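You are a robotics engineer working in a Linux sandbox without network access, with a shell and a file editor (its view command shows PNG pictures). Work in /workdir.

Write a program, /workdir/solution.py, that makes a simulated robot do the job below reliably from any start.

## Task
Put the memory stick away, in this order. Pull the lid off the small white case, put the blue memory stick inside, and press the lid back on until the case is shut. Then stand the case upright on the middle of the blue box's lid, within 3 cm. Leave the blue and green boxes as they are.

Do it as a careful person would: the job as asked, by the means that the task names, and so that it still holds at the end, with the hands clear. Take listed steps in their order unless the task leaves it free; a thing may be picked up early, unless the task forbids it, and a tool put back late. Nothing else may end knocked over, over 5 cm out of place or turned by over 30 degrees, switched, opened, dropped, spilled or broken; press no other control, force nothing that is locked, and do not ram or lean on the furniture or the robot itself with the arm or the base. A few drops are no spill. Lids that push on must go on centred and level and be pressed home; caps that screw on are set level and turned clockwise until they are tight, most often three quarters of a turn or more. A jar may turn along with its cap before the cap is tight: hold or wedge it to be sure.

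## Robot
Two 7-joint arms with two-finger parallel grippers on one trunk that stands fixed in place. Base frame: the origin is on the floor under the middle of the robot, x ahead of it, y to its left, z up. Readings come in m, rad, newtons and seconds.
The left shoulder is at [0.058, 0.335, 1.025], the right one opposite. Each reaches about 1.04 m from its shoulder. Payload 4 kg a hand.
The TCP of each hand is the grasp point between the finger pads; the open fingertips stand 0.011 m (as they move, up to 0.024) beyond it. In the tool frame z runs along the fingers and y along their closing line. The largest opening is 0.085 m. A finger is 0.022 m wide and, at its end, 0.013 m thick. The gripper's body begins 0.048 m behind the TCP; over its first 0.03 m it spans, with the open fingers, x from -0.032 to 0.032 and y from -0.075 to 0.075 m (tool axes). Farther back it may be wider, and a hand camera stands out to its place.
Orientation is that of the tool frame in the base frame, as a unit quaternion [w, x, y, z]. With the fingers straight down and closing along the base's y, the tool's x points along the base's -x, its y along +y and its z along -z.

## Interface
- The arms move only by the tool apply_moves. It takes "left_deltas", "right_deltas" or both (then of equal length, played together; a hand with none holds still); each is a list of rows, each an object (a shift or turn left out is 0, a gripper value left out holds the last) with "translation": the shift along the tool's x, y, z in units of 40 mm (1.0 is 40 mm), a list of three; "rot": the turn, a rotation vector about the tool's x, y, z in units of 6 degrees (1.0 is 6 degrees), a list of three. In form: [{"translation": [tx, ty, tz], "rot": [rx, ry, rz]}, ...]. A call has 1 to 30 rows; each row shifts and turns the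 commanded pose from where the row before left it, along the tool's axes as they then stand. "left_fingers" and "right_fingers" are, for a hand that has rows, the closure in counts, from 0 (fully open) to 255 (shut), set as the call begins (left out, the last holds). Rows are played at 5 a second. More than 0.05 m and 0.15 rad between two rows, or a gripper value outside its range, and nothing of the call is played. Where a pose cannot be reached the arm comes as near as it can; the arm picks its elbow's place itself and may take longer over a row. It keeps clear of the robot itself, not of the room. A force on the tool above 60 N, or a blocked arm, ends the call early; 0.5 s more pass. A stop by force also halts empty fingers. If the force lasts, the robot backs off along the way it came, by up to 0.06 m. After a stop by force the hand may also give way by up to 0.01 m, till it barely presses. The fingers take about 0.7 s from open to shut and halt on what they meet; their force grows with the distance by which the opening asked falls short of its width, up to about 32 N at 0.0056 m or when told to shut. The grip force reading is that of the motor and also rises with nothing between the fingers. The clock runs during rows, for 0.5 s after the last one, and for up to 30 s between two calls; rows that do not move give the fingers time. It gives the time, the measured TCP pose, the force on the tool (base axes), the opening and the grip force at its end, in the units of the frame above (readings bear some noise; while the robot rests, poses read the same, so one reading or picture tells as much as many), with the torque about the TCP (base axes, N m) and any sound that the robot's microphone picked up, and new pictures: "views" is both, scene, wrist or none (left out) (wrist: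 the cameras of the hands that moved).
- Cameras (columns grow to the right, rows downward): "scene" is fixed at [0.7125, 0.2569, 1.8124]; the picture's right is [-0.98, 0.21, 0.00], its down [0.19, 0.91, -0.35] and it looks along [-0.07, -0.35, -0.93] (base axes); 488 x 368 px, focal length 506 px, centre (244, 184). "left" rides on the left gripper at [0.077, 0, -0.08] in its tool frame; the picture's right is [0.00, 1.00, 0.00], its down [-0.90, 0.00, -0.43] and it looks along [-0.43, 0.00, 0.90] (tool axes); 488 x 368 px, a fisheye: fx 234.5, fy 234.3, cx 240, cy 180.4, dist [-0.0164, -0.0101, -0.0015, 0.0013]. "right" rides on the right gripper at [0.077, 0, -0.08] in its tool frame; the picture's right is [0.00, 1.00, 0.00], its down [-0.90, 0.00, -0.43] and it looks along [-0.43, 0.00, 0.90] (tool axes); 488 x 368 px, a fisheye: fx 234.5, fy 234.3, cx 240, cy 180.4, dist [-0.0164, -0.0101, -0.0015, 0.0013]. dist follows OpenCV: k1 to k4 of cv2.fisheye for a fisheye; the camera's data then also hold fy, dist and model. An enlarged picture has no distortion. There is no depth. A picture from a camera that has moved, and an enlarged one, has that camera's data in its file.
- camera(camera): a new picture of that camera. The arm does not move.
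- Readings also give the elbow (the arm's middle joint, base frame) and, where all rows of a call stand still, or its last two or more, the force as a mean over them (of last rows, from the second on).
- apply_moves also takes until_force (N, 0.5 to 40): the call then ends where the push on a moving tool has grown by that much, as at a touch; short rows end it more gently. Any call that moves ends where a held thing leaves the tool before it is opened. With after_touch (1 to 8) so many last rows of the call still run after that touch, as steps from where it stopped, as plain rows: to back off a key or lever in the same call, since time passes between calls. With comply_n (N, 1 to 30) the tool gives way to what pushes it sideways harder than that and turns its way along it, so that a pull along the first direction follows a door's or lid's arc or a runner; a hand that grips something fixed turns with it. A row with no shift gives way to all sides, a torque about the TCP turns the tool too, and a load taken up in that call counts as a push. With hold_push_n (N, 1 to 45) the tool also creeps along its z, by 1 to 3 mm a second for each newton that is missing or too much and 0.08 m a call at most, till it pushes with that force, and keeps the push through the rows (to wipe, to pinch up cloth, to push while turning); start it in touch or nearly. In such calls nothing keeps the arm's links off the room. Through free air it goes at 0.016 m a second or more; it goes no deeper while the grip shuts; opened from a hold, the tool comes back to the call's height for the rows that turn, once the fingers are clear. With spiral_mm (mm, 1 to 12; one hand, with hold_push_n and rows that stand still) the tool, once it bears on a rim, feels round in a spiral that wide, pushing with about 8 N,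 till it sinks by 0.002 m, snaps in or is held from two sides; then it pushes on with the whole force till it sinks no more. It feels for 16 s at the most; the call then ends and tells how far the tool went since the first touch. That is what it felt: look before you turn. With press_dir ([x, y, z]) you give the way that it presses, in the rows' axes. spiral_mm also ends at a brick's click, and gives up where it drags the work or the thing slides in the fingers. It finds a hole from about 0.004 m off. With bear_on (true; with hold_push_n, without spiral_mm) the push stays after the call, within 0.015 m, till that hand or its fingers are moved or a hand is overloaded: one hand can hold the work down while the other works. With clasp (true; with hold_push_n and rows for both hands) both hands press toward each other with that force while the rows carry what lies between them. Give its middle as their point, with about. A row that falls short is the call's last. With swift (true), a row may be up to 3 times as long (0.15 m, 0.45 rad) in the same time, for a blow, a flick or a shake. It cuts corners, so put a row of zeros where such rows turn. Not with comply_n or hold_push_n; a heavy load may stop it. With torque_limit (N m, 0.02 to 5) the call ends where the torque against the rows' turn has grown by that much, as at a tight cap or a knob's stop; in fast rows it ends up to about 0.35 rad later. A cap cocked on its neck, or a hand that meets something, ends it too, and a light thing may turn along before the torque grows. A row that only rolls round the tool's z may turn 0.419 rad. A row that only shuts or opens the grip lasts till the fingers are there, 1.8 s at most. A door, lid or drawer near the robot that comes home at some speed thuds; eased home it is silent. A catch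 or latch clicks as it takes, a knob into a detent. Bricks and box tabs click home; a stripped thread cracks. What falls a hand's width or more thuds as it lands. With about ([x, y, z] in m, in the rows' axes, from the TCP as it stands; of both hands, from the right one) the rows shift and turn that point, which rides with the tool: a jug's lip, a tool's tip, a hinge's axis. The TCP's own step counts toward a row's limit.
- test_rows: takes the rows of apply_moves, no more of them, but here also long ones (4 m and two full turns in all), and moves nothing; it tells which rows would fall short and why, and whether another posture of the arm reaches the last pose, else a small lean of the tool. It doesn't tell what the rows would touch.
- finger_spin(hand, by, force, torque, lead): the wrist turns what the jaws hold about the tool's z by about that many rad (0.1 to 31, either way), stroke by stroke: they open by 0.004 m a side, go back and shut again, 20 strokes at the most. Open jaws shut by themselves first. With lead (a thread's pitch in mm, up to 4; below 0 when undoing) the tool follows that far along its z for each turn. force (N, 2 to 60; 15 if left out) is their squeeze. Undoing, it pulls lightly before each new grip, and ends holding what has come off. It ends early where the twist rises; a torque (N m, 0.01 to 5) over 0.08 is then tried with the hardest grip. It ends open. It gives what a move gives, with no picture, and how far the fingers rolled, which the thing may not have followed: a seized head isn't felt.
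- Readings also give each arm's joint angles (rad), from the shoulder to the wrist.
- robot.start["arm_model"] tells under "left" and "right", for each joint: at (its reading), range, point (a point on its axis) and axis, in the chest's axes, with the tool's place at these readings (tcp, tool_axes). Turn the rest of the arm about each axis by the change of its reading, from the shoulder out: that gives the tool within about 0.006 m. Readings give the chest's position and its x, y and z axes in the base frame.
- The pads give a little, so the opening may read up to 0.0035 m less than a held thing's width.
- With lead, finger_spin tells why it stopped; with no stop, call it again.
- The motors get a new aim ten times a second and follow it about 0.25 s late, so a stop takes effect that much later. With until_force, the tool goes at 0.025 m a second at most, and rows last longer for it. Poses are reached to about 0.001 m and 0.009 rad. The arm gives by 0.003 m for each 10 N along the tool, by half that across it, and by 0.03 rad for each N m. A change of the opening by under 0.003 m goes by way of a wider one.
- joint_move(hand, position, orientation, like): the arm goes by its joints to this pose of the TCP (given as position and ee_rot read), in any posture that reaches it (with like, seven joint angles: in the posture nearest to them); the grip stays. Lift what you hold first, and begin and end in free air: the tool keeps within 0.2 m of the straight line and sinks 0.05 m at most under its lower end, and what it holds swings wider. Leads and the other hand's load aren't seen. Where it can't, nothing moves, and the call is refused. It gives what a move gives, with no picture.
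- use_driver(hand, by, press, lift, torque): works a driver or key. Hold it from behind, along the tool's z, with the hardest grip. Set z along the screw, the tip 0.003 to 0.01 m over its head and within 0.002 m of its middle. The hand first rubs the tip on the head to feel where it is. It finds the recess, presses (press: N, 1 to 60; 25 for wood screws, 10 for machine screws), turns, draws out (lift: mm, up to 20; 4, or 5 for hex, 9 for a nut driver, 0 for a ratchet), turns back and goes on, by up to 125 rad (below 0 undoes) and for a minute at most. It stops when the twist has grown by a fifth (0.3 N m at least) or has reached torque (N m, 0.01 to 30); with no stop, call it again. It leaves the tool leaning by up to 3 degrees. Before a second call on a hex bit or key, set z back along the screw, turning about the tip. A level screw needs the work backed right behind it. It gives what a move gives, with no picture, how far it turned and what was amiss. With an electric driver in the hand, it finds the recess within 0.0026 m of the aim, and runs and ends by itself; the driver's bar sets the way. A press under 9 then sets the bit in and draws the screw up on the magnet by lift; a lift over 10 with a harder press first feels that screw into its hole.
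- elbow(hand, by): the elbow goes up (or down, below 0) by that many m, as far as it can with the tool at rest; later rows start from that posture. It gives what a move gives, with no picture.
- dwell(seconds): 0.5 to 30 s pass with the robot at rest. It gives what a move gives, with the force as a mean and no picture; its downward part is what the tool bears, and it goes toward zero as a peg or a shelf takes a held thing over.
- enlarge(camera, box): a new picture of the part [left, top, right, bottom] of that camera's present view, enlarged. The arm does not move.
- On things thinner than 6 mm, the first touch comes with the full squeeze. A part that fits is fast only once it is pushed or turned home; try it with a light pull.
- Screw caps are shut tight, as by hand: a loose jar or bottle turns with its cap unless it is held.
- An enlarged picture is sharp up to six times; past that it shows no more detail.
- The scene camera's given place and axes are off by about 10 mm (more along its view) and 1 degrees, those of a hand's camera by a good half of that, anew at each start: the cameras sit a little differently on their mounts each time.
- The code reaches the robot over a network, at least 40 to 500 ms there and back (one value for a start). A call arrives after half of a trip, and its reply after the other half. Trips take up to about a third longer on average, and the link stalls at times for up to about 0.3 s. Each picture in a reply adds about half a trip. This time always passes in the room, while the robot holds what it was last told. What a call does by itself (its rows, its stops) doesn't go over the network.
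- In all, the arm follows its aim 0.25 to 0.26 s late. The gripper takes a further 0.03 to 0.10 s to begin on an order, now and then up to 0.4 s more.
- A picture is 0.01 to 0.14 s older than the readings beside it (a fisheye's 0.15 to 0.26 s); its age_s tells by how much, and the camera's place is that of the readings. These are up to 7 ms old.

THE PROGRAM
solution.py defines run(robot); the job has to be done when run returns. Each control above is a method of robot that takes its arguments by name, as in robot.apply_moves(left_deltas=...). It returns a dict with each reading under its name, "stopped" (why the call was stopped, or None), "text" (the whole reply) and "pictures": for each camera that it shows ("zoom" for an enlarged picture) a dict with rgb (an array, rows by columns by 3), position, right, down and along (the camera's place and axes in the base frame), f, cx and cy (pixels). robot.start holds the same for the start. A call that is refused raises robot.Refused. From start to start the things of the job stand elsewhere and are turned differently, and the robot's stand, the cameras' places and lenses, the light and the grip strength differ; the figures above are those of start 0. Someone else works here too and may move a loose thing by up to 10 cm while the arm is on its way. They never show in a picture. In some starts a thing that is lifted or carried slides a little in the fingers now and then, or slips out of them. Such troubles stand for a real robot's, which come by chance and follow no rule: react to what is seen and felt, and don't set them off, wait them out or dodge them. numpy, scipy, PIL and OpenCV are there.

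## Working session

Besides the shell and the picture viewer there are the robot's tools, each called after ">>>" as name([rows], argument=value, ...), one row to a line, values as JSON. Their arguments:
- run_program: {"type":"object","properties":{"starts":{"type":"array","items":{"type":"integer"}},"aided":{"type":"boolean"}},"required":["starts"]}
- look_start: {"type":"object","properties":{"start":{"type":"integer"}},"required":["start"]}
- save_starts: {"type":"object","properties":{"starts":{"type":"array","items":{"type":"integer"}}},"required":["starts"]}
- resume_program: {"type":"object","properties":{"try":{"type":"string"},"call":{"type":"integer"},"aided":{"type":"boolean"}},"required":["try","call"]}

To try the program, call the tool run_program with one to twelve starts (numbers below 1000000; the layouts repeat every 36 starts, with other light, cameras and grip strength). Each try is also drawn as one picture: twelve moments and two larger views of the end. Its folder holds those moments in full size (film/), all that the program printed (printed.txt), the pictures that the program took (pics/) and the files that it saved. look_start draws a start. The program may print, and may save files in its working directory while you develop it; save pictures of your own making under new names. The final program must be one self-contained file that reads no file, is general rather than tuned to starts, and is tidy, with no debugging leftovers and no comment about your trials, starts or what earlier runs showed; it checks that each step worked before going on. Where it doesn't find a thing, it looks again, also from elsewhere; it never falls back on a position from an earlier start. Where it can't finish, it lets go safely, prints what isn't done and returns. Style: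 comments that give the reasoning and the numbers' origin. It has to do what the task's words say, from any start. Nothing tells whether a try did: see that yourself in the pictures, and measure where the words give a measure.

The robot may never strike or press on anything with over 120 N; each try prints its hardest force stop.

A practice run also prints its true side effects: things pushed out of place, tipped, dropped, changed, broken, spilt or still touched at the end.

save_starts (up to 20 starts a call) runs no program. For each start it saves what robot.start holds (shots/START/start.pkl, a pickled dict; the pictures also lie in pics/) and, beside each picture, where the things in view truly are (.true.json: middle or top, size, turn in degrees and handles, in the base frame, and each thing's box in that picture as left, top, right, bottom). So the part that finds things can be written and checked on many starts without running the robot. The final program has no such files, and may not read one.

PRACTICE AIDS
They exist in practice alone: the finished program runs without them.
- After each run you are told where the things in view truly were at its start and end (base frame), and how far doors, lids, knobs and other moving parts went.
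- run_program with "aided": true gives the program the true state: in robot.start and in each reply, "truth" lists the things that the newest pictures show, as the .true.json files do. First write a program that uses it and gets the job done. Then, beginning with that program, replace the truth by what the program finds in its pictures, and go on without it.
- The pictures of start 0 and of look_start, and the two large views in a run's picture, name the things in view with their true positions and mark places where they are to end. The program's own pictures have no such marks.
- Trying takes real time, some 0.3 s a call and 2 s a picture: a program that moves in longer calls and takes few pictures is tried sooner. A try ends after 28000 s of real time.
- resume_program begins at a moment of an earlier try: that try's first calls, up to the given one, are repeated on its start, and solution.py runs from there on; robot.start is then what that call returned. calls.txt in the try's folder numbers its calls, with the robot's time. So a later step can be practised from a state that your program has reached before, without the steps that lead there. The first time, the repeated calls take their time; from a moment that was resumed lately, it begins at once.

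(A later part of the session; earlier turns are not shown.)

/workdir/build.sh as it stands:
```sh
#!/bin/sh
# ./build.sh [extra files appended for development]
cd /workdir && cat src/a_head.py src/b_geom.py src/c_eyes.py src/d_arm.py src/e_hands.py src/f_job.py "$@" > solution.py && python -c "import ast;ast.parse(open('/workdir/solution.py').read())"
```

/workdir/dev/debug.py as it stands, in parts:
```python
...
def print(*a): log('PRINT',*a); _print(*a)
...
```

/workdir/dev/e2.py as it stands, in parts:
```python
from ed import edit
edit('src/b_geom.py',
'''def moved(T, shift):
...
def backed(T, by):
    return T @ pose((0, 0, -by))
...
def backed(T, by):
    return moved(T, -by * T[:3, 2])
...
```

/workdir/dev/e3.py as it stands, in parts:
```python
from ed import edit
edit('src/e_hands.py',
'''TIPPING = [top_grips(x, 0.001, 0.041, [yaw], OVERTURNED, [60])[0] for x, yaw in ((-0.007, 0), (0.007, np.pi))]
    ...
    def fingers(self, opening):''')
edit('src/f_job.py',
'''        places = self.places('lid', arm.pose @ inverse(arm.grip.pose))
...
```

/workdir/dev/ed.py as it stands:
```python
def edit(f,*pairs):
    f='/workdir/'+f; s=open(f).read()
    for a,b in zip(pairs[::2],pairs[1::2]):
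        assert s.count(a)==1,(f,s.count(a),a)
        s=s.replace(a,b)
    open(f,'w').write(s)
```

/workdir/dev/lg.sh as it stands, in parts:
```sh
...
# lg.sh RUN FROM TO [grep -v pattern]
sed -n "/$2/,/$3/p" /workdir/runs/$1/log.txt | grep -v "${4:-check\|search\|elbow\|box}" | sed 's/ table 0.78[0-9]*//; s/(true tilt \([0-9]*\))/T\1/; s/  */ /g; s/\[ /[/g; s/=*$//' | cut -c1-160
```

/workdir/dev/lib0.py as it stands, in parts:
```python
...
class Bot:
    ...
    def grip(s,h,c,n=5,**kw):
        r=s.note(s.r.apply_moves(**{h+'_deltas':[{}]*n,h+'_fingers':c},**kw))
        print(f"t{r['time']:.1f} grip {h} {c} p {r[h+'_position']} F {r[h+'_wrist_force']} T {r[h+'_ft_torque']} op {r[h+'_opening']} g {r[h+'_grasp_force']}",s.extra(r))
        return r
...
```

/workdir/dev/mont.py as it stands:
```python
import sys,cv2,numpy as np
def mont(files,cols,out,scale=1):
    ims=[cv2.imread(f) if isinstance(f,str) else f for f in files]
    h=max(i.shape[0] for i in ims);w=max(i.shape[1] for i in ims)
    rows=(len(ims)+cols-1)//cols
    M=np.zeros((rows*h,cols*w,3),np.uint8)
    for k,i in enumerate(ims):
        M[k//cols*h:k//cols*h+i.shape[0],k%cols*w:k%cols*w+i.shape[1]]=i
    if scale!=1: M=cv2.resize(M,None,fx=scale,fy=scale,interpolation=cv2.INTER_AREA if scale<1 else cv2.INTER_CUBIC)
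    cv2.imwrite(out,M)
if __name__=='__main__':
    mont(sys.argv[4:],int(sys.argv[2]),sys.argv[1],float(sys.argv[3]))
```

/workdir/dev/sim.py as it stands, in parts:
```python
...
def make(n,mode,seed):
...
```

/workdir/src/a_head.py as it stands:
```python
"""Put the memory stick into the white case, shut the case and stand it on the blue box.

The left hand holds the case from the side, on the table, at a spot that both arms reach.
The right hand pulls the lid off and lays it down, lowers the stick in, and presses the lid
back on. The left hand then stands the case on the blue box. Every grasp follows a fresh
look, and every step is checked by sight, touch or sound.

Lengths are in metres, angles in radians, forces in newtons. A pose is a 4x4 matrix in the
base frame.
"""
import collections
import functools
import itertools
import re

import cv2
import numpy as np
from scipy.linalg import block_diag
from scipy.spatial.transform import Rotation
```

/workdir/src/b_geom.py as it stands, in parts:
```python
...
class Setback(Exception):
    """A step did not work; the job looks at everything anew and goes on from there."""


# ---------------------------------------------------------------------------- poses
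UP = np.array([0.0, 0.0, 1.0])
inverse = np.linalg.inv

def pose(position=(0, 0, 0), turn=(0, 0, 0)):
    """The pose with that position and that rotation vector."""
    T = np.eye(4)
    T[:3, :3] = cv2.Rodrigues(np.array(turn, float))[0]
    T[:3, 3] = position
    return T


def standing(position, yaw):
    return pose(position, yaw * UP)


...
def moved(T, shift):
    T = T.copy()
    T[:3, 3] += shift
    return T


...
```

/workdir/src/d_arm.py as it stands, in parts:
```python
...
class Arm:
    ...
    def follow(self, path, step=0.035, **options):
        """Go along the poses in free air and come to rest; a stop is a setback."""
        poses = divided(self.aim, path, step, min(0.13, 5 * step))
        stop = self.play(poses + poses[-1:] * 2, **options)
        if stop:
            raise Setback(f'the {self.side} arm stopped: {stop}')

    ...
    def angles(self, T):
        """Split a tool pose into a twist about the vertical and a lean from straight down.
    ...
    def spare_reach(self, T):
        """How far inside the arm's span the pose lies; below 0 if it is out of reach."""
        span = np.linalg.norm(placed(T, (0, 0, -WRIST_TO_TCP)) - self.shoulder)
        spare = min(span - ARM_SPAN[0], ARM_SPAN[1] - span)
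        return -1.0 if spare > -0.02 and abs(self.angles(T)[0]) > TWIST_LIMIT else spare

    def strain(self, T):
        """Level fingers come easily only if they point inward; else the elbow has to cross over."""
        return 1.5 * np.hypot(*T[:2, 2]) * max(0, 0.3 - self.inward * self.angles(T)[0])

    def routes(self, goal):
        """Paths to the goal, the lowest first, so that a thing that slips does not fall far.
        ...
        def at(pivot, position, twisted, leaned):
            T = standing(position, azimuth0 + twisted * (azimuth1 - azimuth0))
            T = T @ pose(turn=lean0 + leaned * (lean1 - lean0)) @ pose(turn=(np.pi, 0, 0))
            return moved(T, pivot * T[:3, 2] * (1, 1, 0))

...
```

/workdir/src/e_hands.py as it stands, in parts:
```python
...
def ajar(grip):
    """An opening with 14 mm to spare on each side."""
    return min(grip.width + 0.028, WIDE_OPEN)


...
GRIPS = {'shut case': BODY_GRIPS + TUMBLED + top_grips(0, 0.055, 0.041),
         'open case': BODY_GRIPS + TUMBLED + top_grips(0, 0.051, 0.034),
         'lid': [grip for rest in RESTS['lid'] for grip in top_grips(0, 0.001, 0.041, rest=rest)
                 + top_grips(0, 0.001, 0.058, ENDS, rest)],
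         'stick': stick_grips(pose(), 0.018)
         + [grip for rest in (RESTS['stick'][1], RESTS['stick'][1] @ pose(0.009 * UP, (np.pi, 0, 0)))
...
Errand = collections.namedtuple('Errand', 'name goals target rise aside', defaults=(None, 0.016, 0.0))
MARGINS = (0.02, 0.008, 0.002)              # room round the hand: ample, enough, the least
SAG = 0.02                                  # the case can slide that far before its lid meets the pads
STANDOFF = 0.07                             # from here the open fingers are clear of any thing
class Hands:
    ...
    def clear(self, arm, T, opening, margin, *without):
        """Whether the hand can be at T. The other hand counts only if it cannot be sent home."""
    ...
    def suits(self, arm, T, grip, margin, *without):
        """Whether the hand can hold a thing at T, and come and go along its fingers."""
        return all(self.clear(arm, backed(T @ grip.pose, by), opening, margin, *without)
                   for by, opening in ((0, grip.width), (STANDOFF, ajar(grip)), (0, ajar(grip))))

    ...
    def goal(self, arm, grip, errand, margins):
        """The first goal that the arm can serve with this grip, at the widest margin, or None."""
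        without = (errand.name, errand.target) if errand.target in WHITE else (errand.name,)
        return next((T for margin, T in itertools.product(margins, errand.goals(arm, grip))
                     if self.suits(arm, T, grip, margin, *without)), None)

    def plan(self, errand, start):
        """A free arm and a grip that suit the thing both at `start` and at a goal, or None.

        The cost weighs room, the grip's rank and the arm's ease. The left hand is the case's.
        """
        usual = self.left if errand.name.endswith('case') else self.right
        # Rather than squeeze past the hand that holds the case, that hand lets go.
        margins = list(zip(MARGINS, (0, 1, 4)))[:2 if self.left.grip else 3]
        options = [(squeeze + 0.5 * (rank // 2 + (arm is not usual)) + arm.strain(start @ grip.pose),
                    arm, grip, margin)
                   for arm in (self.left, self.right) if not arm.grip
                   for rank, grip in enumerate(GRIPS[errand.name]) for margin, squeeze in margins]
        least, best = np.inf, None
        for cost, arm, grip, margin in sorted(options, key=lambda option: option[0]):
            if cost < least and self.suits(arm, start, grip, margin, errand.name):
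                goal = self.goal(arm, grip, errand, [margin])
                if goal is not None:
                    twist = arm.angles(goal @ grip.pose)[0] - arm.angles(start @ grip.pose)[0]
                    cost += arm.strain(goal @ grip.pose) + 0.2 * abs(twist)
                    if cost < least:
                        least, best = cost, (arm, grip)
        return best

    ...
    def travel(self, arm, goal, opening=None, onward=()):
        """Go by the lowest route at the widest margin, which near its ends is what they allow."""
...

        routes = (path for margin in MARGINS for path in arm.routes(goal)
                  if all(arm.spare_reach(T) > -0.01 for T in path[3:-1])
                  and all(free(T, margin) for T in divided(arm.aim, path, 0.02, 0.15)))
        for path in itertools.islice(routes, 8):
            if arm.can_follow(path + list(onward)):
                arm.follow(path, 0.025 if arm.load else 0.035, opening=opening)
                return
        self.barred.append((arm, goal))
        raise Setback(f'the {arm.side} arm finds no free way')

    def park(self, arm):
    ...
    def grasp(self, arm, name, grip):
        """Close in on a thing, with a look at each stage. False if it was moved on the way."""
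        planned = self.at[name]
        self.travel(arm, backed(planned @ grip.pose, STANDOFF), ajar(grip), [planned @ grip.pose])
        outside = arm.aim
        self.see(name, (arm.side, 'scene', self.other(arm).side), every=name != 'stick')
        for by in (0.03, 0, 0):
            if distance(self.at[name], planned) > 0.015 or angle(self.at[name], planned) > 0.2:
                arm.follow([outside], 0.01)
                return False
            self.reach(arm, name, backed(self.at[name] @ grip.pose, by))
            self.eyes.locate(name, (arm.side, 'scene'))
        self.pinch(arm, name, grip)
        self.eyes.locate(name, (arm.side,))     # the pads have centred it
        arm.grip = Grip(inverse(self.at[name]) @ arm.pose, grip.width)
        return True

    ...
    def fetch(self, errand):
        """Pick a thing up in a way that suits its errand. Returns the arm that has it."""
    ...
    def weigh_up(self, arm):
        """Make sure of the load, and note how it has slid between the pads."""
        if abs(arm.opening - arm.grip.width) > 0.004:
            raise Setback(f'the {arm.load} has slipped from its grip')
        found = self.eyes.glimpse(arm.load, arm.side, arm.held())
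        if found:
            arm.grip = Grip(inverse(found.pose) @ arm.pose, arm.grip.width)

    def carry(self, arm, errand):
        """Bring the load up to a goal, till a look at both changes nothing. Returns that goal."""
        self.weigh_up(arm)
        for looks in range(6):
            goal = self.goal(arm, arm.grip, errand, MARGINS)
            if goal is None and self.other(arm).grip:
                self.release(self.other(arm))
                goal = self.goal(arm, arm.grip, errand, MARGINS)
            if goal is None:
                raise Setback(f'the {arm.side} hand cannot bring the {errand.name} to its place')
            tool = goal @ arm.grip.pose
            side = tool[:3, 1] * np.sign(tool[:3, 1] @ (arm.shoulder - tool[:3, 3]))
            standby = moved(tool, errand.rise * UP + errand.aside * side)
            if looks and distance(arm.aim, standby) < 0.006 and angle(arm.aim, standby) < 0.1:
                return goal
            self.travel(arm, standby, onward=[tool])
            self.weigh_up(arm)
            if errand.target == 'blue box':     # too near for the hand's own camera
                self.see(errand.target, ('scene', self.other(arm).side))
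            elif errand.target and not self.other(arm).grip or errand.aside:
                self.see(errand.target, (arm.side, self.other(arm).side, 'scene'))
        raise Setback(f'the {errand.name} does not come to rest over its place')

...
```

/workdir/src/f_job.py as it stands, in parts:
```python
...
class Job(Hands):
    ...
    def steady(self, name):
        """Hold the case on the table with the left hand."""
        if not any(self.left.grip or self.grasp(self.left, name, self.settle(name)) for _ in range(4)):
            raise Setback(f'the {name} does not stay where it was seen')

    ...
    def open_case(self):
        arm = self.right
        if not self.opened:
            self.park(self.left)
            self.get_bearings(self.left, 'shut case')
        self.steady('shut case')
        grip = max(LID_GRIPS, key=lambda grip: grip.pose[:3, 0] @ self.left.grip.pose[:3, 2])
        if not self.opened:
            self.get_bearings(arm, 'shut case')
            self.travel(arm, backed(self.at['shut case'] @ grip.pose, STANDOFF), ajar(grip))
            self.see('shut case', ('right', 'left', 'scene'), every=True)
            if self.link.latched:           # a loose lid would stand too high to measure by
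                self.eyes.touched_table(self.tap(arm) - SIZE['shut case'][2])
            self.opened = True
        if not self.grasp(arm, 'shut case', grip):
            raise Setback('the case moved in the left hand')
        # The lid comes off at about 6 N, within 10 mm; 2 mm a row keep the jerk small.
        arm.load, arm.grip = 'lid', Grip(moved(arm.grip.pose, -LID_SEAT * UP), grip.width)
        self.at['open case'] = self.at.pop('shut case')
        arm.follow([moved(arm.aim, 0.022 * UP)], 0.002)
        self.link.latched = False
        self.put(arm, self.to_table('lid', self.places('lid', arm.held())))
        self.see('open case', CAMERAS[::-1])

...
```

```bash
cd /workdir; python dev/near.py 033; grep -n "inside" runs/033_start159/log.txt runs/033_start161/log.txt | cut -c1-100; sed -n '/held thing left/,$p' runs/033_start167/log.txt | grep -v "check\|search\|box\|elbow\|let_go\|survey" | sed 's/ table 0.78[0-9]*//; s/  */ /g; s/\[ /[/g; s/=*$//' | cut -c1-150 | head -90
```

```text
033_start157  !the right ar:shut case thud !the left arm:stick stopover lid g0:lid  high5.
033_start158  high5.9
033_start159  g0:stic
033_start161 (2, 2) stopover stick
033_start162  !the right fi:stick
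033_start166  moved:stick
033_start167  thud !the right ar:shut case !the left arm:stick moved:stick !the left arm:stick*4 stopover lid
runs/033_start159/log.txt:116:[146 194s] look_inside ====================
runs/033_start159/log.txt:122:[154 222s]  inside True
runs/033_start161/log.txt:135:[174 280s] look_inside ====================
runs/033_start161/log.txt:139:[178 285s]  inside True
[108 147s] STOPPED stopped in row 10 (right hand): the held thing left the tool; the commanded pose is now the measured one
[108 147s] ['heard: thud']
[109 148s] PRINT Setback: the right arm stopped: stopped in row 10 (right hand): the held thing left the tool; the commanded pose is now the measured 
[118 169s] travel right [0.56 -0.34 1.15] az 50 pitch 45 err [2.6 1.7 -0.3] tw 51 [-74, 34, -82, 87, -1, 56, 53] [0.11 -0.55 1.38]
[120 174s] travel left [0.56 0.34 1.15] az -50 pitch 45 err [-1. 1.8 1.9] tw -51 [-66, 21, -56, 87, -26, 62, 74] [0.11 0.47 1.42]
[138 174s] MERGE open case 3 [0.46 0.149] z0.785 yaw 107 tilt 0 
[142 174s] MERGE lid 3 [0.657 0.089] z0.785 yaw 86 tilt 0 
[145 174s] MERGE stick 3 [0.519 0.074] z0.785 yaw 65 tilt 0 
[145 174s] fill_case 
[148 174s] MERGE stick 3 [0.519 0.074] z0.785 yaw 65 tilt 0 
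[148 174s] grasp left stick grip [0] [0.51 0.054 0.81 ] az -115 pitch 90
[150 193s] travel left [0.51 0.054 0.88 ] az -115 pitch 90 err [1.3 -2.1 -2. ] tw -83 [11, 45, -38, 82, 29, 63, 61] [0.35 0.28 1.33]
[159 203s] grasped True 0.0180 [-0.6 -1.1 0.2]
[161 205s] glimpse stick left v91 sure 0.97 [0.52 0.075] z0.800 yaw 63 tilt 0 KEPT
[162 208s] PRINT Setback: the left arm finds no free way.
[166 213s] glimpse stick left v92 sure 0.98 [0.52 0.075] z0.831 yaw 63 tilt 0 KEPT
[168 218s] travel left [0.526 0.055 0.826] az -115 pitch 90 err [-1.7 0. 0.2] tw -84 [23, 45, -12, 84, 11, 52, 77] [0.33 0.22 1.33]
[169 218s] glimpse stick left v93 sure 0.97 [0.533 0.075] z0.801 yaw 63 tilt 0 KEPT
[169 218s] carried stick [0.526 0.055 0.81 ] az -115 pitch 90
[171 224s] felt 2.5 [0.526 0.0549 0.8099] vs goal [-0.2 -0.3 0.1]
[176 228s] MERGE stick 3 [0.535 0.074] z0.785 yaw 65 tilt 0 
[180 237s] travel left [0.56 0.34 1.15] az -50 pitch 45 err [3. 1.7 1.1] tw -51 [-34, 14, -9, 88, -44, 71, 87] [0.14 0.39 1.44]
[198 237s] MERGE open case 3 [0.46 0.149] z0.785 yaw 107 tilt 0 
[201 237s] MERGE lid 3 [0.657 0.089] z0.785 yaw 86 tilt 0 
[204 237s] MERGE stick 3 [0.535 0.074] z0.785 yaw 65 tilt 0 
[204 237s] fill_case 
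[207 237s] MERGE stick 3 [0.535 0.074] z0.785 yaw 65 tilt 0 
[207 237s] grasp left stick grip [0] [0.526 0.055 0.81 ] az -115 pitch 90
[209 256s] travel left [0.526 0.055 0.88 ] az -115 pitch 90 err [-0.6 -1.5 0.3] tw -84 [24, 41, -12, 80, 8, 61, 78] [0.31 0.23 1.34]
[213 262s] grasped False 0.0459 
[213 262s] grasp left stick grip [0] [0.575 0.007 0.81 ] az -116 pitch 90
[215 267s] travel left [0.575 0.007 0.88 ] az -116 pitch 90 err [-2. 0.1 -0.9] tw -84 [26, 49, -12, 63, 9, 69, 79] [0.35 0.2 1.3 ]
[224 277s] grasped True 0.0181 [-0.7 -1.3 0.7]
[226 279s] glimpse stick left v131 sure 0.97 [0.584 0.027] z0.800 yaw 62 tilt 0 KEPT
[227 281s] PRINT Setback: the left arm finds no free way.
[231 286s] glimpse stick left v132 sure 0.97 [0.583 0.026] z0.830 yaw 62 tilt 0 KEPT
[233 292s] travel left [0.551 0.03 0.826] az -117 pitch 90 err [-1.1 -0.9 0.2] tw -85 [25, 48, -11, 75, 9, 57, 79] [0.35 0.2 1.3 ]
[234 292s] glimpse stick left v133 sure 0.92 [0.559 0.049] z0.801 yaw 62 tilt 0 KEPT
[234 292s] carried stick [0.551 0.03 0.81 ] az -117 pitch 90
[236 298s] felt 2.5 [0.551 0.0302 0.8103] vs goal [0.1 -0.1 0. ]
[241 301s] MERGE stick 3 [0.561 0.05 ] z0.785 yaw 63 tilt 0 
[245 311s] travel left [0.56 0.34 1.15] az -50 pitch 45 err [-0.6 0.1 1.9] tw -51 [-34, 13, -9, 89, -44, 71, 88] [0.14 0.39 1.43]
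[264 311s] MERGE open case 3 [0.46 0.149] z0.785 yaw 107 tilt 0 
[267 311s] MERGE lid 3 [0.657 0.089] z0.785 yaw 86 tilt 0 
[270 311s] MERGE stick 3 [0.561 0.049] z0.785 yaw 63 tilt 0 
[270 311s] fill_case 
[273 311s] MERGE stick 3 [0.561 0.05 ] z0.785 yaw 63 tilt 0 
[273 311s] grasp left stick grip [0] [0.551 0.031 0.81 ] az -117 pitch 90
[275 330s] travel left [0.551 0.031 0.88 ] az -117 pitch 90 err [-1.4 2. -0.3] tw -85 [25, 45, -11, 72, 9, 64, 80] [0.33 0.21 1.32]
[284 340s] grasped True 0.0179 [-0.2 -1.3 -0.2]
[286 342s] glimpse stick left v170 sure 0.98 [0.558 0.051] z0.802 yaw 62 tilt 0 KEPT
[287 344s] PRINT Setback: the left arm finds no free way.
[291 349s] glimpse stick left v171 sure 1.00 [0.56 0.052] z0.831 yaw 62 tilt 0 KEPT
[293 354s] travel left [0.551 0.031 0.825] az -118 pitch 90 err [-1. 0.9 -0.3] tw -86 [26, 49, -10, 75, 9, 58, 80] [0.34 0.2 1.3 ]
[294 354s] glimpse stick left v172 sure 0.98 [0.559 0.051] z0.801 yaw 61 tilt 0 KEPT
[294 354s] carried stick [0.551 0.031 0.809] az -118 pitch 90
[296 360s] felt 2.5 [0.5508 0.0296 0.8091] vs goal [-0.3 -1.2 -0.3]
[301 364s] MERGE stick 3 [0.56 0.048] z0.785 yaw 62 tilt 0 
[305 373s] travel left [0.56 0.34 1.15] az -50 pitch 45 err [3.1 2.7 -3.2] tw -51 [-33, 14, -8, 89, -45, 70, 88] [0.14 0.39 1.43]
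[323 373s] MERGE open case 3 [0.46 0.149] z0.785 yaw 107 tilt 0 
[326 373s] MERGE lid 3 [0.657 0.089] z0.785 yaw 86 tilt 0 
[329 373s] MERGE stick 3 [0.56 0.048] z0.785 yaw 63 tilt 0 
[329 373s] fill_case 
[332 373s] MERGE stick 3 [0.56 0.048] z0.785 yaw 63 tilt 0 
[332 373s] grasp left stick grip [0] [0.551 0.029 0.81 ] az -117 pitch 90
[334 392s] travel left [0.551 0.029 0.88 ] az -117 pitch 90 err [2.3 0.3 0.1] tw -85 [26, 45, -10, 71, 8, 64, 80] [0.33 0.21 1.32]
[343 402s] grasped True 0.0182 [-1.2 -1.2 0.9]
[345 404s] glimpse stick left v208 sure 1.00 [0.56 0.05] z0.800 yaw 61 tilt 0
[346 406s] PRINT Setback: the left arm finds no free way.
[350 411s] glimpse stick left v209 sure 1.00 [0.56 0.05] z0.829 yaw 61 tilt 0 KEPT
[352 417s] travel left [0.55 0.028 0.828] az -117 pitch 90 err [1.1 0.5 1. ] tw -85 [27, 48, -10, 74, 8, 58, 80] [0.34 0.19 1.31]
[353 417s] glimpse stick left v210 sure 1.00 [0.561 0.051] z0.802 yaw 61 tilt 0 KEPT
[353 417s] carried stick [0.55 0.028 0.812] az -117 pitch 90
[355 423s] felt 2.5 [0.551 0.0284 0.8104] vs goal [1.3 0.2 -1.3]
[360 427s] MERGE stick 3 [0.561 0.048] z0.785 yaw 63 tilt 0 
[364 436s] travel left [0.56 0.34 1.15] az -50 pitch 45 err [-0.6 -2. 0.1] tw -51 [-32, 13, -7, 89, -45, 71, 88] [0.14 0.39 1.43]
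[383 436s] MERGE open case 3 [0.46 0.149] z0.785 yaw 107 tilt 0 
[386 436s] MERGE lid 3 [0.657 0.089] z0.785 yaw 86 tilt 0 
[389 436s] MERGE stick 3 [0.561 0.048] z0.785 yaw 63 tilt 0 
[389 436s] fill_case 
[392 436s] MERGE stick 3 [0.561 0.048] z0.785 yaw 63 tilt 0 
[392 436s] grasp left stick grip [0] [0.551 0.029 0.81 ] az -117 pitch 90
[394 455s] travel left [0.551 0.029 0.88 ] az -117 pitch 90 err [0.9 2.6 -1.1] tw -85 [26, 45, -10, 72, 8, 64, 81] [0.33 0.2 1.32]
[403 465s] grasped True 0.0179 [0.5 -0.9 0.3]
[405 467s] glimpse stick left v247 sure 1.00 [0.559 0.051] z0.799 yaw 62 tilt 0
[406 469s] PRINT Setback: the left arm finds no free way.
[410 474s] glimpse stick left v248 sure 1.00 [0.559 0.051] z0.831 yaw 62 tilt 0 KEPT
[412 479s] travel left [0.551 0.03 0.827] az -117 pitch 90 err [0.1 0.5 0.9] tw -86 [26, 48, -9, 75, 8, 57, 81] [0.34 0.2 1.31]
[413 479s] glimpse stick left v249 sure 1.00 [0.56 0.051] z0.802 yaw 62 tilt 0 KEPT
[413 479s] carried stick [0.551 0.03 0.811] az -117 pitch 90
```

```bash
cd /workdir; sed -n '/^\[413 /,$p' runs/033_start167/log.txt | grep "grasp \|carried\|PRINT\|stopover\|travel" | sed 's/ table 0.78[0-9]*//; s/  */ /g; s/\[ /[/g; s/=*$//' | cut -c1-150 | head -14; echo; sed -n '1,/open_case/p' runs/033_start167/log.txt | grep "MERGE" | cut -c1-100; sed -n '/open_case/,/held thing/p' runs/033_start167/log.txt | grep "grasp \|carried" | cut -c1-100; cat dev/sim.py | head -120
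```

```text
[413 479s] carried stick [0.551 0.03 0.811] az -117 pitch 90
[424 499s] travel left [0.56 0.34 1.15] az -50 pitch 45 err [0.6 -3.8 0.9] tw -51 [-31, 13, -7, 89, -45, 71, 88] [0.14 0.38 1.43]
[452 499s] grasp left stick grip [0] [0.552 0.03 0.81 ] az -117 pitch 90
[454 518s] travel left [0.552 0.03 0.88 ] az -117 pitch 90 err [-1.7 2.4 -0.8] tw -85 [27, 45, -9, 72, 7, 64, 81] [0.33 0.2 1.32]
[469 541s] travel left [0.456 0.169 0.941] az -75 pitch -0 err [-1.6 -2. -1.3] tw -52 [-51, 67, -38, 124, -71, 56, 174] [0.3 0.63 1.19]
[471 541s] carried stick [0.455 0.171 0.871] az -75 pitch -0
[477 558s] travel left [0.56 0.34 1.15] az -50 pitch 45 err [-2.8 -1.7 -1.7] tw -51 [-59, 17, -44, 89, -33, 63, 79] [0.11 0.44 1.43]
[479 565s] travel right [0.438 0.123 0.941] az 50 pitch 65 err [2.6 2.3 -2.3] tw 0 [31, 32, -29, 94, 29, 35, -24] [0.25 -0.22 1.38]
[484 565s] grasp left open case grip [] [0.457 0.16 0.821] az -72 pitch 17
[487 576s] travel right [0.56 -0.34 1.15] az 50 pitch 45 err [1.9 1.3 -2.5] tw 51 [-65, 21, -56, 88, -26, 61, 74] [0.11 -0.47 1.42]
[489 581s] travel left [0.437 0.224 0.841] az -72 pitch 17 err [-2.1 -1.8 0.2] tw -56 [-67, 76, -50, 125, -45, 27, 154] [0.21 0.71 1.13]
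[502 596s] stopover lid
[502 596s] grasp right lid grip [8] [0.656 0.071 0.807] az 86 pitch 35
[504 601s] travel left [0.56 0.34 1.15] az -50 pitch 45 err [-0.1 -1.7 0.1] tw -51 [-61, 18, -47, 88, -31, 63, 78] [0.12 0.45 1.42]

[7 0s]  MERGE blue box 3 [0.826 0.057] z0.856 yaw 113 tilt 0 table 0.7771 
[20 0s]  MERGE shut case 2 [0.676 0.193] z0.778 yaw 107 tilt 0 table 0.7779 
[24 0s]  MERGE stick 3 [0.52  0.075] z0.778 yaw 65 tilt 0 table 0.7779 
[35 32s] grasp left shut case grip [1] [0.668 0.208 0.815] az -73 pitch 30
[54 60s]  carried shut case [0.457 0.167 0.817] az -72 pitch 30
[61 69s] grasp left shut case grip [] [0.457 0.161 0.82 ] az -73 pitch 17
[89 114s] grasp right shut case grip [] [0.461 0.149 0.873] az -73 pitch 90
# planning only: the arms go where they are told and the eyes know the truth
import sys,pickle,json,time,types,traceback
exec(''.join(open('/workdir/src/'+f).read() for f in('a_head.py','b_geom.py','c_eyes.py','d_arm.py','e_hands.py','f_job.py')))
class Refused(Exception): pass
def make(n,mode,seed):
    start=pickle.load(open(f'/workdir/shots/{n}/start.pkl','rb')); tr={}
    for c in CAMERAS:
        for t in json.load(open(f'/workdir/shots/{n}/pics/000_{c}.true.json'))['things']: tr[t['name']]=t
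    J=Job(types.SimpleNamespace(start=start,Refused=Refused,camera=lambda camera:start)); E=J.eyes; E.belief[18]=.785
    tint,b=tints(start['pictures']['scene']['rgb'][120:260,170:330]); E.casts['scene']=np.median(tint[(b>np.percentile(b,60))&(b<np.percentile(b,90))],0)-WOOD; E.find_table()
    c=np.array(tr['small case']['centre'])*(1,1,0)+.785*UP; s=tr['usb stick']
    W={'shut case':standing(c,np.radians(107)),'blue box':standing(c+(.15,-.134,.079),np.radians(112)),'green box':standing(c+(.155,-.154,0),np.radians(112)),
       'button':pose(c+(.2,.2,0)),'stick':standing(np.array(s['centre'])*(1,1,0)+.785*UP,np.radians(s['yaw']))}
    rng=np.random.default_rng(seed); J.L=[]
    def scatter(name,r,rests,yaw):
        for _ in range(500):
            T0=J.at[name]; T=standing((T0[:3,3]+rng.uniform(-r,r,3))*(1,1,0)+.785*UP,bearing(T0[:3,0])+rng.uniform(-yaw,yaw))@rests[rng.integers(len(rests))]
            if distance(T,T0)<r+.08 and E.inland(middle(name,T))>.025 and gap(placed(T,skin(thing_box(name))),J.things(name))>.012: J.at[name]=T; J.L.append('%s at %s yaw %.0f z %.1f'%(name,np.round(T[:2,3],3),np.degrees(bearing(T[:3,0])),T[2,2])); return
    J.at.update(W)
    if mode=='moved': scatter('shut case',.075,[pose()],.2); scatter('stick',.075,[pose()],3)
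    if mode=='stick': scatter('stick',.1,RESTS['stick'],3)
    if mode=='tumbled': scatter('shut case',.1,RESTS['shut case'][1:],3); J.shut=J.filled=J.opened=True; del J.at['stick']
    if mode=='lane': J.at['shut case']=moved(J.at['blue box'],(-.05,.1,0)); scatter('shut case',.1,RESTS['shut case'][1:3],3); J.shut=J.filled=J.opened=True; del J.at['stick']
    if mode=='open': J.at['open case']=J.at.pop('shut case'); scatter('open case',.1,RESTS['open case'][1:],3); J.at['lid']=pose((.63,-.1,.785)); scatter('lid',.1,[pose()],3); J.opened=True
    if mode=='near':
        s0=J.at.pop('stick'); J.at['open case']=J.at.pop('shut case'); J.at['open case']=next(T for T in J.places('open case',J.at['open case']) if J.steadying('open case',T,.03,.3)); J.opened=True
        J.at['stick']=J.at['lid']=J.at['open case']; del J.at['lid']; scatter('stick',.07,RESTS['stick'][:2],3); J.at['lid']=J.at['open case']; scatter('lid',.07,RESTS['lid'],3)
    if mode=='far':
        del J.at['stick']; J.at['open case']=J.at.pop('shut case'); J.at['open case']=next(T for T in J.places('open case',J.at['open case']) if J.steadying('open case',T,.03,.3)); J.opened=True
        J.at['lid']=J.places('lid',J.at['open case'])[0]; J.at['stick']=pose((.7,0,.785)); scatter('stick',.17,RESTS['stick'][:2],3)
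    if mode=='lid':
        J.at['open case']=J.at.pop('shut case'); del J.at['stick']; J.at['open case']=next(T for T in J.places('open case',J.at['open case']) if J.steadying('open case',T,.03,.3)); J.at['lid']=moved(J.at['open case'],(.02,-.06,0))
        scatter('lid',.15,RESTS['lid'][1:],3); J.opened=True
    def locate(name,cams,every=False):
        return float(name in J.at)
    E.locate=locate; E.glimpse=lambda *a:None; E.stick_inside=lambda c:True; E.touched_table=lambda h:None; J.tap=lambda *a:.86
    for arm in(J.left,J.right):
        def play(poses,opening=None,arm=arm,**k):
            arm.pose=arm.aim=poses[-1]; J.link.latched|='spiral_mm' in k; w=placed(arm.pose,(0,0,-.31)); d=w-arm.shoulder; L=np.linalg.norm(d); a=(.42**2-.31**2+L*L)/2/L
            u=UP-.6*arm.inward*np.array([0,1,0])*np.hypot(*arm.pose[:2,2]); u=u-d*(u@d)/L/L; arm.elbow=arm.shoulder+d*a/L+u/np.linalg.norm(u)*np.sqrt(max(.42**2-a*a,0))
            if opening is not None: arm.opening=opening or (arm.grip.width if arm.grip else 0)
        arm.play=play; arm.wait=arm.raise_elbow=lambda:None; arm.can_follow=lambda p:True; arm.wound_up=lambda:False
        arm.feel=lambda T,f,s=0,arm=arm:(f==PRESS and setattr(J.link,'latched',True),arm.play([moved(T,{2.5:.012,3:.0}.get(f,0)*UP)]),f!=4)[2]
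        arm.unwind=lambda arm=arm:(J.L.append('UNWIND'),arm.play([arm.home]))
    g=J.grasp
    def grasp(arm,name,grip): J.L.append('%s:%s#%s'%(arm.side[0],name[:5],''.join(str(i) for i,h in enumerate(GRIPS[name]) if h is grip))); return g(arm,name,grip)
    d=J.drag; J.drag=lambda n:(J.L.append('DRAG%d'%len(J.L)),d(n))
    J.grasp=grasp; return J
def one(a):
    J=make(*a); t=time.process_time(); ok=False
    for k in range(3):
        try: J.work(); ok=True; break
        except Setback as s: J.L.append('!'+str(s)); J.let_go()
    return a,ok,J.L,time.process_time()-t
if __name__=='__main__':
    import multiprocessing as mp
    for mode in sys.argv[1].split(','):
        jobs=[(n,mode,n+100*k) for n in (map(int,sys.argv[3].split(',')) if len(sys.argv)>3 else range(36)) for k in range(int(sys.argv[2]))]
        P=mp.Pool(2); R=P.map(one,jobs,1); P.close(); print(mode,sum(r[1] for r in R),'of',len(R),'cpu mean %.0f max %.0f'%(np.mean([r[3] for r in R]),max(r[3] for r in R)))
        for a,ok,L,t in R:
            if not ok or any(l[0] in'!U' for l in L) or len(sys.argv)>3: print(' ',a[0],a[2],ok,'%.0fs'%t,' '.join(dict.fromkeys(L))[:230])
```

```bash
cd /workdir/dev; cat > t167.py <<'E'
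import sim
from sim import *
J=make(23,'plain',0); J.at.pop('shut case'); J.opened=True
J.at['open case']=standing((.46,.149,.785),np.radians(107)); J.at['lid']=standing((.657,.089,.785),np.radians(86)); J.at['stick']=standing((.56,.05,.785),np.radians(63))
print(J.at['blue box'][:3,3])
e=Errand('stick', J.over_opening, 'open case', rise=0.05 + SAG)
for arm in (J.left,J.right):
  for k,g in enumerate(GRIPS['stick'][:20]):
    for m in MARGINS:
        if J.suits(arm,J.at['stick'],g,m,'stick'):
            goal=J.goal(arm,g,e,[m])
            if goal is not None:
                T=goal@g.pose; print(arm.side,k,m,'tw0 %.0f tw1 %.0f strain %.2f spare %.3f %.3f'%(np.degrees(arm.angles(J.at['stick']@g.pose)[0]),np.degrees(arm.angles(T)[0]),arm.strain(T),arm.spare_reach(T),arm.spare_reach(moved(T,.07*UP)))); break
J.park(J.left); arm=J.fetch(e); print(J.L)
goal=J.goal(arm,arm.grip,e,MARGINS); tool=goal@arm.grip.pose; sb=moved(tool,.07*UP)
print([round(min(arm.spare_reach(T) for T in p[3:-1]),3) for p in arm.routes(sb)])
try: J.carry(arm,e); print('ok')
except Setback as s: print(s)
E
OMP_NUM_THREADS=1 python t167.py
```

```text
[0.825 0.058 0.864]
left 0 0.02 tw0 -85 tw1 -52 strain 0.00 spare 0.086 0.063
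left 2 0.02 tw0 -85 tw1 -52 strain 0.00 spare 0.054 0.053
left 5 0.02 tw0 92 tw1 -52 strain 0.00 spare 0.086 0.063
left 7 0.02 tw0 91 tw1 -52 strain 0.00 spare 0.054 0.053
left 8 0.02 tw0 93 tw1 -63 strain 0.00 spare 0.101 0.094
left 9 0.02 tw0 94 tw1 -34 strain 0.00 spare 0.090 0.074
right 0 0.02 tw0 -154 tw1 41 strain 0.00 spare 0.167 0.148
right 2 0.02 tw0 -153 tw1 41 strain 0.00 spare 0.148 0.147
right 5 0.02 tw0 25 tw1 41 strain 0.00 spare 0.167 0.148
right 8 0.02 tw0 26 tw1 98 strain 0.00 spare 0.071 0.064
right 9 0.02 tw0 26 tw1 98 strain 0.00 spare 0.078 0.062
['l:stick#0']
[np.float64(0.063), np.float64(0.056), np.float64(0.063), np.float64(0.063), np.float64(0.063), np.float64(0.056), np.float64(0.063), np.float64(0.063), np.float64(0.063), np.float64(0.056), np.float64(0.063), np.float64(0.063), np.float64(0.063), np.float64(0.056), np.float64(0.063), np.float64(0.063), np.float64(0.063), np.float64(0.056), np.float64(0.063), np.float64(0.063), np.float64(0.058), np.float64(0.056), np.float64(0.058), np.float64(0.058), np.float64(0.054), np.float64(0.054), np.float64(0.054), np.float64(0.054), np.float64(0.054), np.float64(0.054), np.float64(0.054), np.float64(0.054), np.float64(0.059), np.float64(0.049), np.float64(0.059), np.float64(0.059), np.float64(0.039), np.float64(0.026), np.float64(0.053), np.float64(0.046), np.float64(0.059), np.float64(0.055), np.float64(0.063), np.float64(0.053), np.float64(0.059), np.float64(0.055), np.float64(0.063), np.float64(0.053), np.float64(0.059), np.float64(0.055), np.float64(0.063), np.float64(0.053), np.float64(0.058), np.float64(0.055), np.float64(0.063), np.float64(0.053), np.float64(0.058), np.float64(0.055), np.float64(0.063), np.float64(0.053), np.float64(0.055), np.float64(0.056), np.float64(0.058), np.float64(0.054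), np.float64(0.054), np.float64(0.054), np.float64(0.054), np.float64(0.054), np.float64(0.054), np.float64(0.054), np.float64(0.054), np.float64(0.054), np.float64(0.059), np.float64(0.059), np.float64(0.049), np.float64(0.059), np.float64(0.061), np.float64(0.054), np.float64(0.029), np.float64(0.068)]
ok
```

```bash
cd /workdir; sed -n '/^\[120 /,/^\[166 /p' runs/033_start167/log.txt | grep "MERGE\|elbow\|glimpse\|NONE" | cut -c1-130; sed -n 158,166p runs/033_start167/calls.txt; sed -n '/^\[463 /,/^\[477 /p' runs/033_start167/log.txt | cut -c1-150
```

```text
[123 174s]  MERGE blue box 3 [0.825 0.057] z0.864 yaw 113 tilt 0 table 0.7848 
[126 174s]  MERGE green box 3 [0.829 0.037] z0.785 yaw 113 tilt 0 table 0.7848 
[129 174s]    search shut case scene v66 NONE
[132 174s]    search shut case left v69 NONE
[135 174s]    search shut case right v72 NONE
[138 174s]  MERGE open case 3 [0.46  0.149] z0.785 yaw 107 tilt 0 table 0.7848 
[142 174s]  MERGE lid 3 [0.657 0.089] z0.785 yaw 86 tilt 0 table 0.7847 
[145 174s]  MERGE stick 3 [0.519 0.074] z0.785 yaw 65 tilt 0 table 0.7847 
[148 174s]  MERGE stick 3 [0.519 0.074] z0.785 yaw 65 tilt 0 table 0.7847 
[161 205s]    glimpse stick left v91 sure 0.97 [0.52  0.075] z0.800 yaw 63 tilt 0 KEPT
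[162 208s]  elbow left [-0.  -0.1 -1.7] [24, 43, -12, 87, 10, 51, 76] [0.32 0.22 1.33]
[166 213s]    glimpse stick left v92 sure 0.98 [0.52  0.075] z0.831 yaw 63 tilt 0 KEPT
158 202.9 s apply_moves
159 203.1 s enlarge
160 205.1 s apply_moves
161 205.3 s enlarge
162 207.6 s elbow
163 209.2 s dwell
164 210.4 s dwell
165 212.8 s apply_moves
166 213.1 s enlarge
[463 528s]    check stick left v285 sure 1.00 [0.56  0.051] z0.785 yaw 63 tilt 0
[463 528s]  grasped True 0.0180 [-1.9 -0.8  0.2]
[465 530s]    glimpse stick left v286 sure 0.92 [0.56  0.051] z0.801 yaw 63 tilt 0 KEPT
[466 532s]  elbow left [-1.5 -0.4 -0.4] [27, 48, -8, 76, 7, 56, 81] [0.34 0.19 1.31]
[469 541s]  travel left [0.456 0.169 0.941] az -75 pitch -0 err [-1.6 -2.  -1.3] tw -52 [-51, 67, -38, 124, -71, 56, 174] [0.3  0.63 1.19]
[470 541s]    glimpse stick left v287 sure 0.98 [0.46  0.143] z0.916 yaw 137 tilt 90 KEPT
[471 541s]    check open case left v288 sure 1.00 [0.46  0.151] z0.785 yaw 108 tilt 0
[471 541s]  carried stick [0.455 0.171 0.871] az -75 pitch -0
[475 553s] look_inside ====================
[477 558s]  travel left [0.56 0.34 1.15] az -50 pitch 45 err [-2.8 -1.7 -1.7] tw -51 [-59, 17, -44, 89, -33, 63, 79] [0.11 0.44 1.43]
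```

```bash
cd /workdir; n=$(grep -n "did not close" runs/033_start162/log.txt | head -1 | cut -d: -f1); sed -n "$((n-12)),$((n+26))p" runs/033_start162/log.txt | grep -v "box\|search\|elbow" | sed 's/ table 0.78[0-9]*//; s/  */ /g; s/\[ /[/g; s/=*$//' | cut -c1-130 | grep -v "check \(open\|lid\)"; echo; grep -n "heard\|stopover\|====" runs/033_start161/log.txt | cut -c1-60; echo; grep -B3 -A6 "glimpse stick.*NONE" runs/033_start159/log.txt | cut -c1-140
```

```text
[123 136s] check stick right v65 NONE
[125 136s] check stick scene v67 NONE
[128 139s] check stick right v69 NONE
[130 139s] check stick scene v71 NONE
[133 140s] check stick right v73 NONE
[135 140s] check stick scene v75 NONE
[139 146s] PRINT Setback: the right fingers did not close on the stick.
[139 146s] let_go 
[147 159s] travel right [0.56 -0.34 1.15] az 50 pitch 45 err [-0.1 -0.6 -1. ] tw 51 [-37, 14, -13, 89, -43, 70, 87] [0.13 -0.4 1.4
[149 164s] travel left [0.56 0.34 1.15] az -50 pitch 45 err [1.5 -0.5 -1.3] tw -51 [-70, 25, -66, 88, -18, 59, 68] [0.11 0.49 1.41
[149 164s] survey 
[170 164s] MERGE open case 3 [0.587 0.025] z0.785 yaw 106 tilt 0 
[173 164s] MERGE lid 3 [0.636 -0.049] z0.785 yaw 107 tilt 0 
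[174 164s] check stick scene v101 sure 1.00 [0.529 -0.103] z0.785 yaw -172 tilt 0

1:[0 0s] survey ====================
18:[22 0s] open_case ====================
83:[103 145s] ['heard: pop']
94:[116 164s] fill_case ====================
99:[121 172s] stopover stick
135:[174 280s] look_inside ====================
140:[178 285s] close_case ====================
176:[224 367s] ['heard: snap']
177:[225 368s] ['heard: pop']
185:[236 391s] ['heard: snap']
193:[251 423s] deliver ====================
209:[272 463s] let_go ====================

[132 165s]    check stick right v68 sure 0.72 [ 0.65  -0.055] z0.785 yaw -80 tilt 0
[134 167s]    check stick right v69 sure 0.73 [ 0.648 -0.056] z0.785 yaw -83 tilt 0
[134 167s]  grasped True 0.0184 [-0.8  2.3  0.2]
[136 169s]    glimpse stick right v70 NONE
[137 170s]  elbow right [ 0.7  0.4 -0.1] [17, 56, 7, 61, -28, 65, -81] [ 0.4  -0.23  1.26]
[140 182s]  travel right [0.525 0.081 0.949] az 76 pitch 20 err [ 0.4 -0.9  0. ] tw 35 [-13, 54, -47, 113, 64, -28, 0] [ 0.39 -0.41  1.28]
[141 182s]    glimpse stick right v71 sure 0.85 [0.535 0.108] z0.927 yaw -108 tilt 93
[142 182s]    check open case right v72 sure 0.95 [0.533 0.101] z0.785 yaw 107 tilt 0
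[142 182s]  carried stick [0.526 0.078 0.879] az 76 pitch 22
[146 194s] look_inside ====================
```

```bash
cd /workdir; sed -n '/fill_case/,/did not close/p' runs/033_start162/log.txt | head -14| sed 's/ table 0.78[0-9]*//; s/  */ /g; s/\[ /[/g; s/=*$//' | cut -c1-140; echo; sed -n '168,192p' runs/033_start161/log.txt | sed 's/ table 0.78[0-9]*//; s/  */ /g; s/\[ /[/g; s/=*$//' | cut -c1-140; cd runs/033_start162; python ../../dev/mont.py /tmp/m.png 4 0.6 v06[1-8].jpg
```

```text
[114 125s] fill_case 
[115 125s] check stick scene v61 sure 1.00 [0.582 -0.149] z0.785 yaw -172 tilt 0
[116 125s] check stick left v62 sure 1.00 [0.582 -0.148] z0.785 yaw -173 tilt 0
[117 125s] check stick right v63 sure 1.00 [0.582 -0.149] z0.785 yaw -173 tilt 0
[117 125s] MERGE stick 3 [0.582 -0.149] z0.785 yaw -173 tilt 0 
[117 125s] grasp right stick grip [0] [0.603 -0.146 0.81 ] az 7 pitch 90
[118 128s] elbow right [0.6 -1. 0.1] [34, 54, 20, 52, -17, 76, -90] [0.35 -0.15 1.27]
[120 132s] travel right [0.603 -0.146 0.88 ] az 7 pitch 90 err [-0.3 0.6 0.7] tw -12 [19, 44, 1, 72, -1, 64, -10] [0.33 -0.24 1.33]
[121 132s] check stick right v64 sure 1.00 [0.581 -0.149] z0.785 yaw -173 tilt 0
[123 136s] check stick right v65 NONE
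[124 136s] search stick right v66 NONE
[125 136s] check stick scene v67 NONE
[126 136s] search stick scene v68 NONE
[128 139s] check stick right v69 NONE

[212 344s] grasped True 0.0412 [0.6 -0.2 0.3]
[214 346s] glimpse lid right v103 sure 0.92 [0.608 -0.076] z0.801 yaw 108 tilt 0 KEPT
[215 348s] elbow right [-0.1 0.7 -0.4] [35, 52, 21, 68, -19, 63, -85] [0.34 -0.15 1.28]
[217 354s] travel right [0.529 0.007 0.893] az -72 pitch 90 err [-0.2 0.1 -0.9] tw -108 [47, 44, 22, 71, -16, 67, -96] [0.27 -0.12 1.32]
[218 354s] glimpse lid right v104 sure 0.92 [0.529 0.006] z0.869 yaw 108 tilt 0 KEPT
[219 354s] check open case right v105 sure 0.98 [0.585 0.025] z0.785 yaw 108 tilt 0
[219 354s] carried lid [0.585 0.026 0.873] az -72 pitch 90
[223 364s] felt 3 [0.5847 0.0262 0.8749] vs goal [0.1 0.2 1.7]
[224 367s] ['heard: snap']
[225 368s] ['heard: pop']
[225 368s] felt 13 [0.5844 0.0258 0.8737] vs goal [-0.2 -0.2 0.5]
[227 372s] glimpse lid right v106 sure 0.92 [0.584 0.026] z0.886 yaw 108 tilt 0 KEPT
[229 377s] travel right [0.527 0.007 0.893] az -72 pitch 90 err [0.3 -0.3 -0.2] tw -108 [47, 44, 21, 72, -16, 67, -97] [0.27 -0.12 1.33]
[230 377s] glimpse lid right v107 sure 0.98 [0.528 0.007] z0.868 yaw 108 tilt 0
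[231 377s] check open case right v108 sure 0.96 [0.585 0.025] z0.785 yaw 108 tilt 0
[231 377s] carried lid [0.585 0.026 0.875] az -72 pitch 90
[235 388s] felt 3 [0.5841 0.0261 0.875 ] vs goal [-0.7 0.3 0.3]
[236 391s] ['heard: snap']
[237 392s] felt 13 [0.5848 0.026 0.8738] vs goal [-0. 0.2 -0.9]
[240 396s] check shut case right v109 sure 1.00 [0.585 0.026] z0.785 yaw 108 tilt 0
[243 404s] felt 2.5 [0.5858 0.0245 0.884 ] vs goal [1. -1.3 9.3]
[245 410s] felt 20 [0.5858 0.0248 0.8839] vs goal [1. -1. 9.2]
[246 411s] tap 0.8602
[249 419s] felt 2.5 [0.5854 0.0263 0.884 ] vs goal [0.6 0.5 9.3]
[250 420s] tap 0.8602
```

View /tmp/m.png

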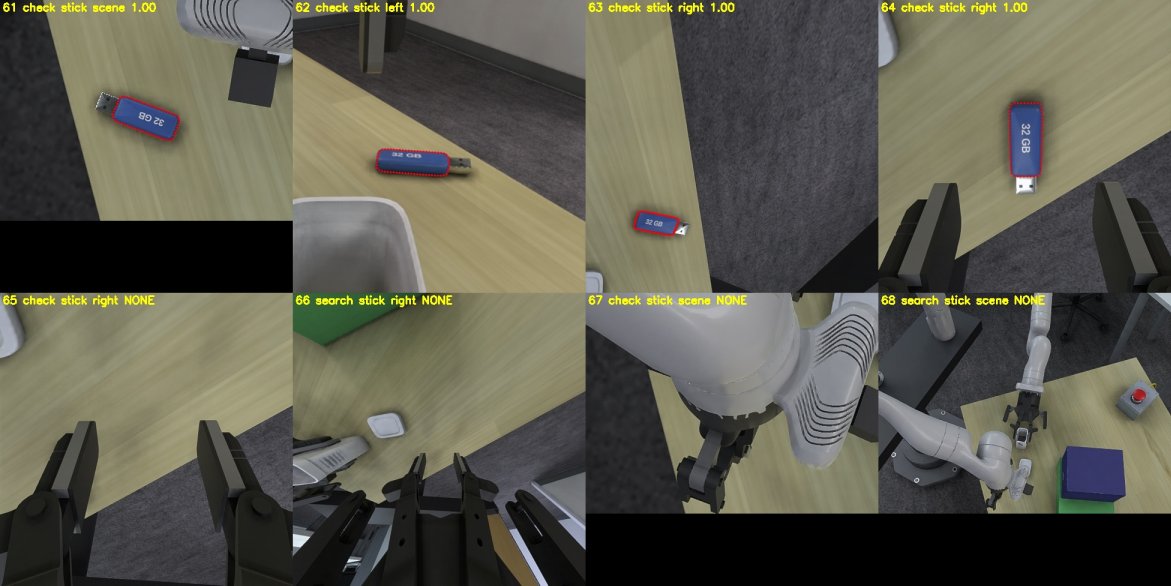

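```bash
cd /workdir/dev; python - <<'E'
from ed import edit
edit('src/b_geom.py', '''goes on from there."""
''', '''goes on from there."""


class NoWay(Setback):
    """An arm cannot get to a pose. It has not set out, so it may as well try another."""
''')
edit('src/e_hands.py', """        return next((T for margin, T in itertools.product(margins, errand.goals(arm, grip))
                     if self.suits(arm, T, grip, margin, *without)), None)
""", """        for margin, T in itertools.product(margins, errand.goals(arm, grip)):
            if (self.suits(arm, T, grip, margin, *without)
                    and self.clear(arm, moved(T @ grip.pose, errand.rise * UP), grip.width, margin, *without)):
                return T
        return None
""", """        self.barred.append((arm, goal))
        raise Setback(f'the {arm.side} arm finds no free way')
""", """        self.barred += [(arm, T) for T in (goal, *onward)]
        raise NoWay(f'the {arm.side} arm finds no free way')
""", """            self.travel(arm, standby, onward=[tool])
            self.weigh_up(arm)
""", """            try:
                self.travel(arm, standby, onward=[tool])
            except NoWay:
                continue
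            self.weigh_up(arm)
""", "for looks in range(6):", "for looks in range(8):",
"(squeeze + 0.5 * (rank // 2 + (arm is not usual)) + arm.strain(start @ grip.pose),", "(squeeze + 0.5 * (rank // 2) + (arm is not usual) + arm.strain(start @ grip.pose),")
E
awk 'length>110{print FILENAME": "FNR}' ../src/*.py; OMP_NUM_THREADS=1 timeout 560 python sim.py plain,moved,stick 1
```

```text
../src/e_hands.py: 136
plain 36 of 36 cpu mean 2 max 2
moved 36 of 36 cpu mean 2 max 3
stick 36 of 36 cpu mean 2 max 2
```

```bash
cd /workdir/dev; python - <<'E'
from ed import edit
edit('src/e_hands.py', """            if (self.suits(arm, T, grip, margin, *without)
                    and self.clear(arm, moved(T @ grip.pose, errand.rise * UP), grip.width, margin, *without)):
""", """            above = moved(T @ grip.pose, errand.rise * UP)
            if (self.suits(arm, T, grip, margin, *without)
                    and self.clear(arm, above, grip.width, margin, *without)):
""", '''False if it was moved on the way."""
        planned = self.at[name]
        self.travel(arm, backed(planned @ grip.pose, STANDOFF), ajar(grip), [planned @ grip.pose])
''', '''False if that takes a new plan."""
        planned = self.at[name]
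        try:
            self.travel(arm, backed(planned @ grip.pose, STANDOFF), ajar(grip), [planned @ grip.pose])
        except NoWay:
            return False
''', """                arm.follow([outside], 0.01)
""", """                arm.follow([outside], 0.01)     # someone has moved it
""")
edit('src/f_job.py', "raise Setback('the case moved in the left hand')", "raise Setback('the right hand does not get to the lid')",
"raise Setback(f'the {name} does not stay where it was seen')", "raise Setback(f'the left hand does not get to the {name}')")
E
awk 'length>110{print FILENAME": "FNR}' ../src/*.py; OMP_NUM_THREADS=1 timeout 570 python sim.py plain,near,lid,far,tumbled,open,lane 1
```

```text
plain 36 of 36 cpu mean 2 max 2
near 36 of 36 cpu mean 2 max 4
lid 36 of 36 cpu mean 1 max 2
far 35 of 36 cpu mean 2 max 4
  16 16 False 3s stick at [0.856 0.165] yaw -116 z 0.0 DRAG1 !no hand can get at the stick DRAG3 DRAG5
tumbled 36 of 36 cpu mean 1 max 1
open 36 of 36 cpu mean 2 max 4
lane 35 of 36 cpu mean 1 max 3
  5 5 False 2s shut case at [0.91  0.152] yaw 90 z 0.1 DRAG1 !no hand can get at the shut case DRAG3 DRAG5
```

```bash
cd /workdir; ./build.sh dev/debug.py
```

```text
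(no output)
```

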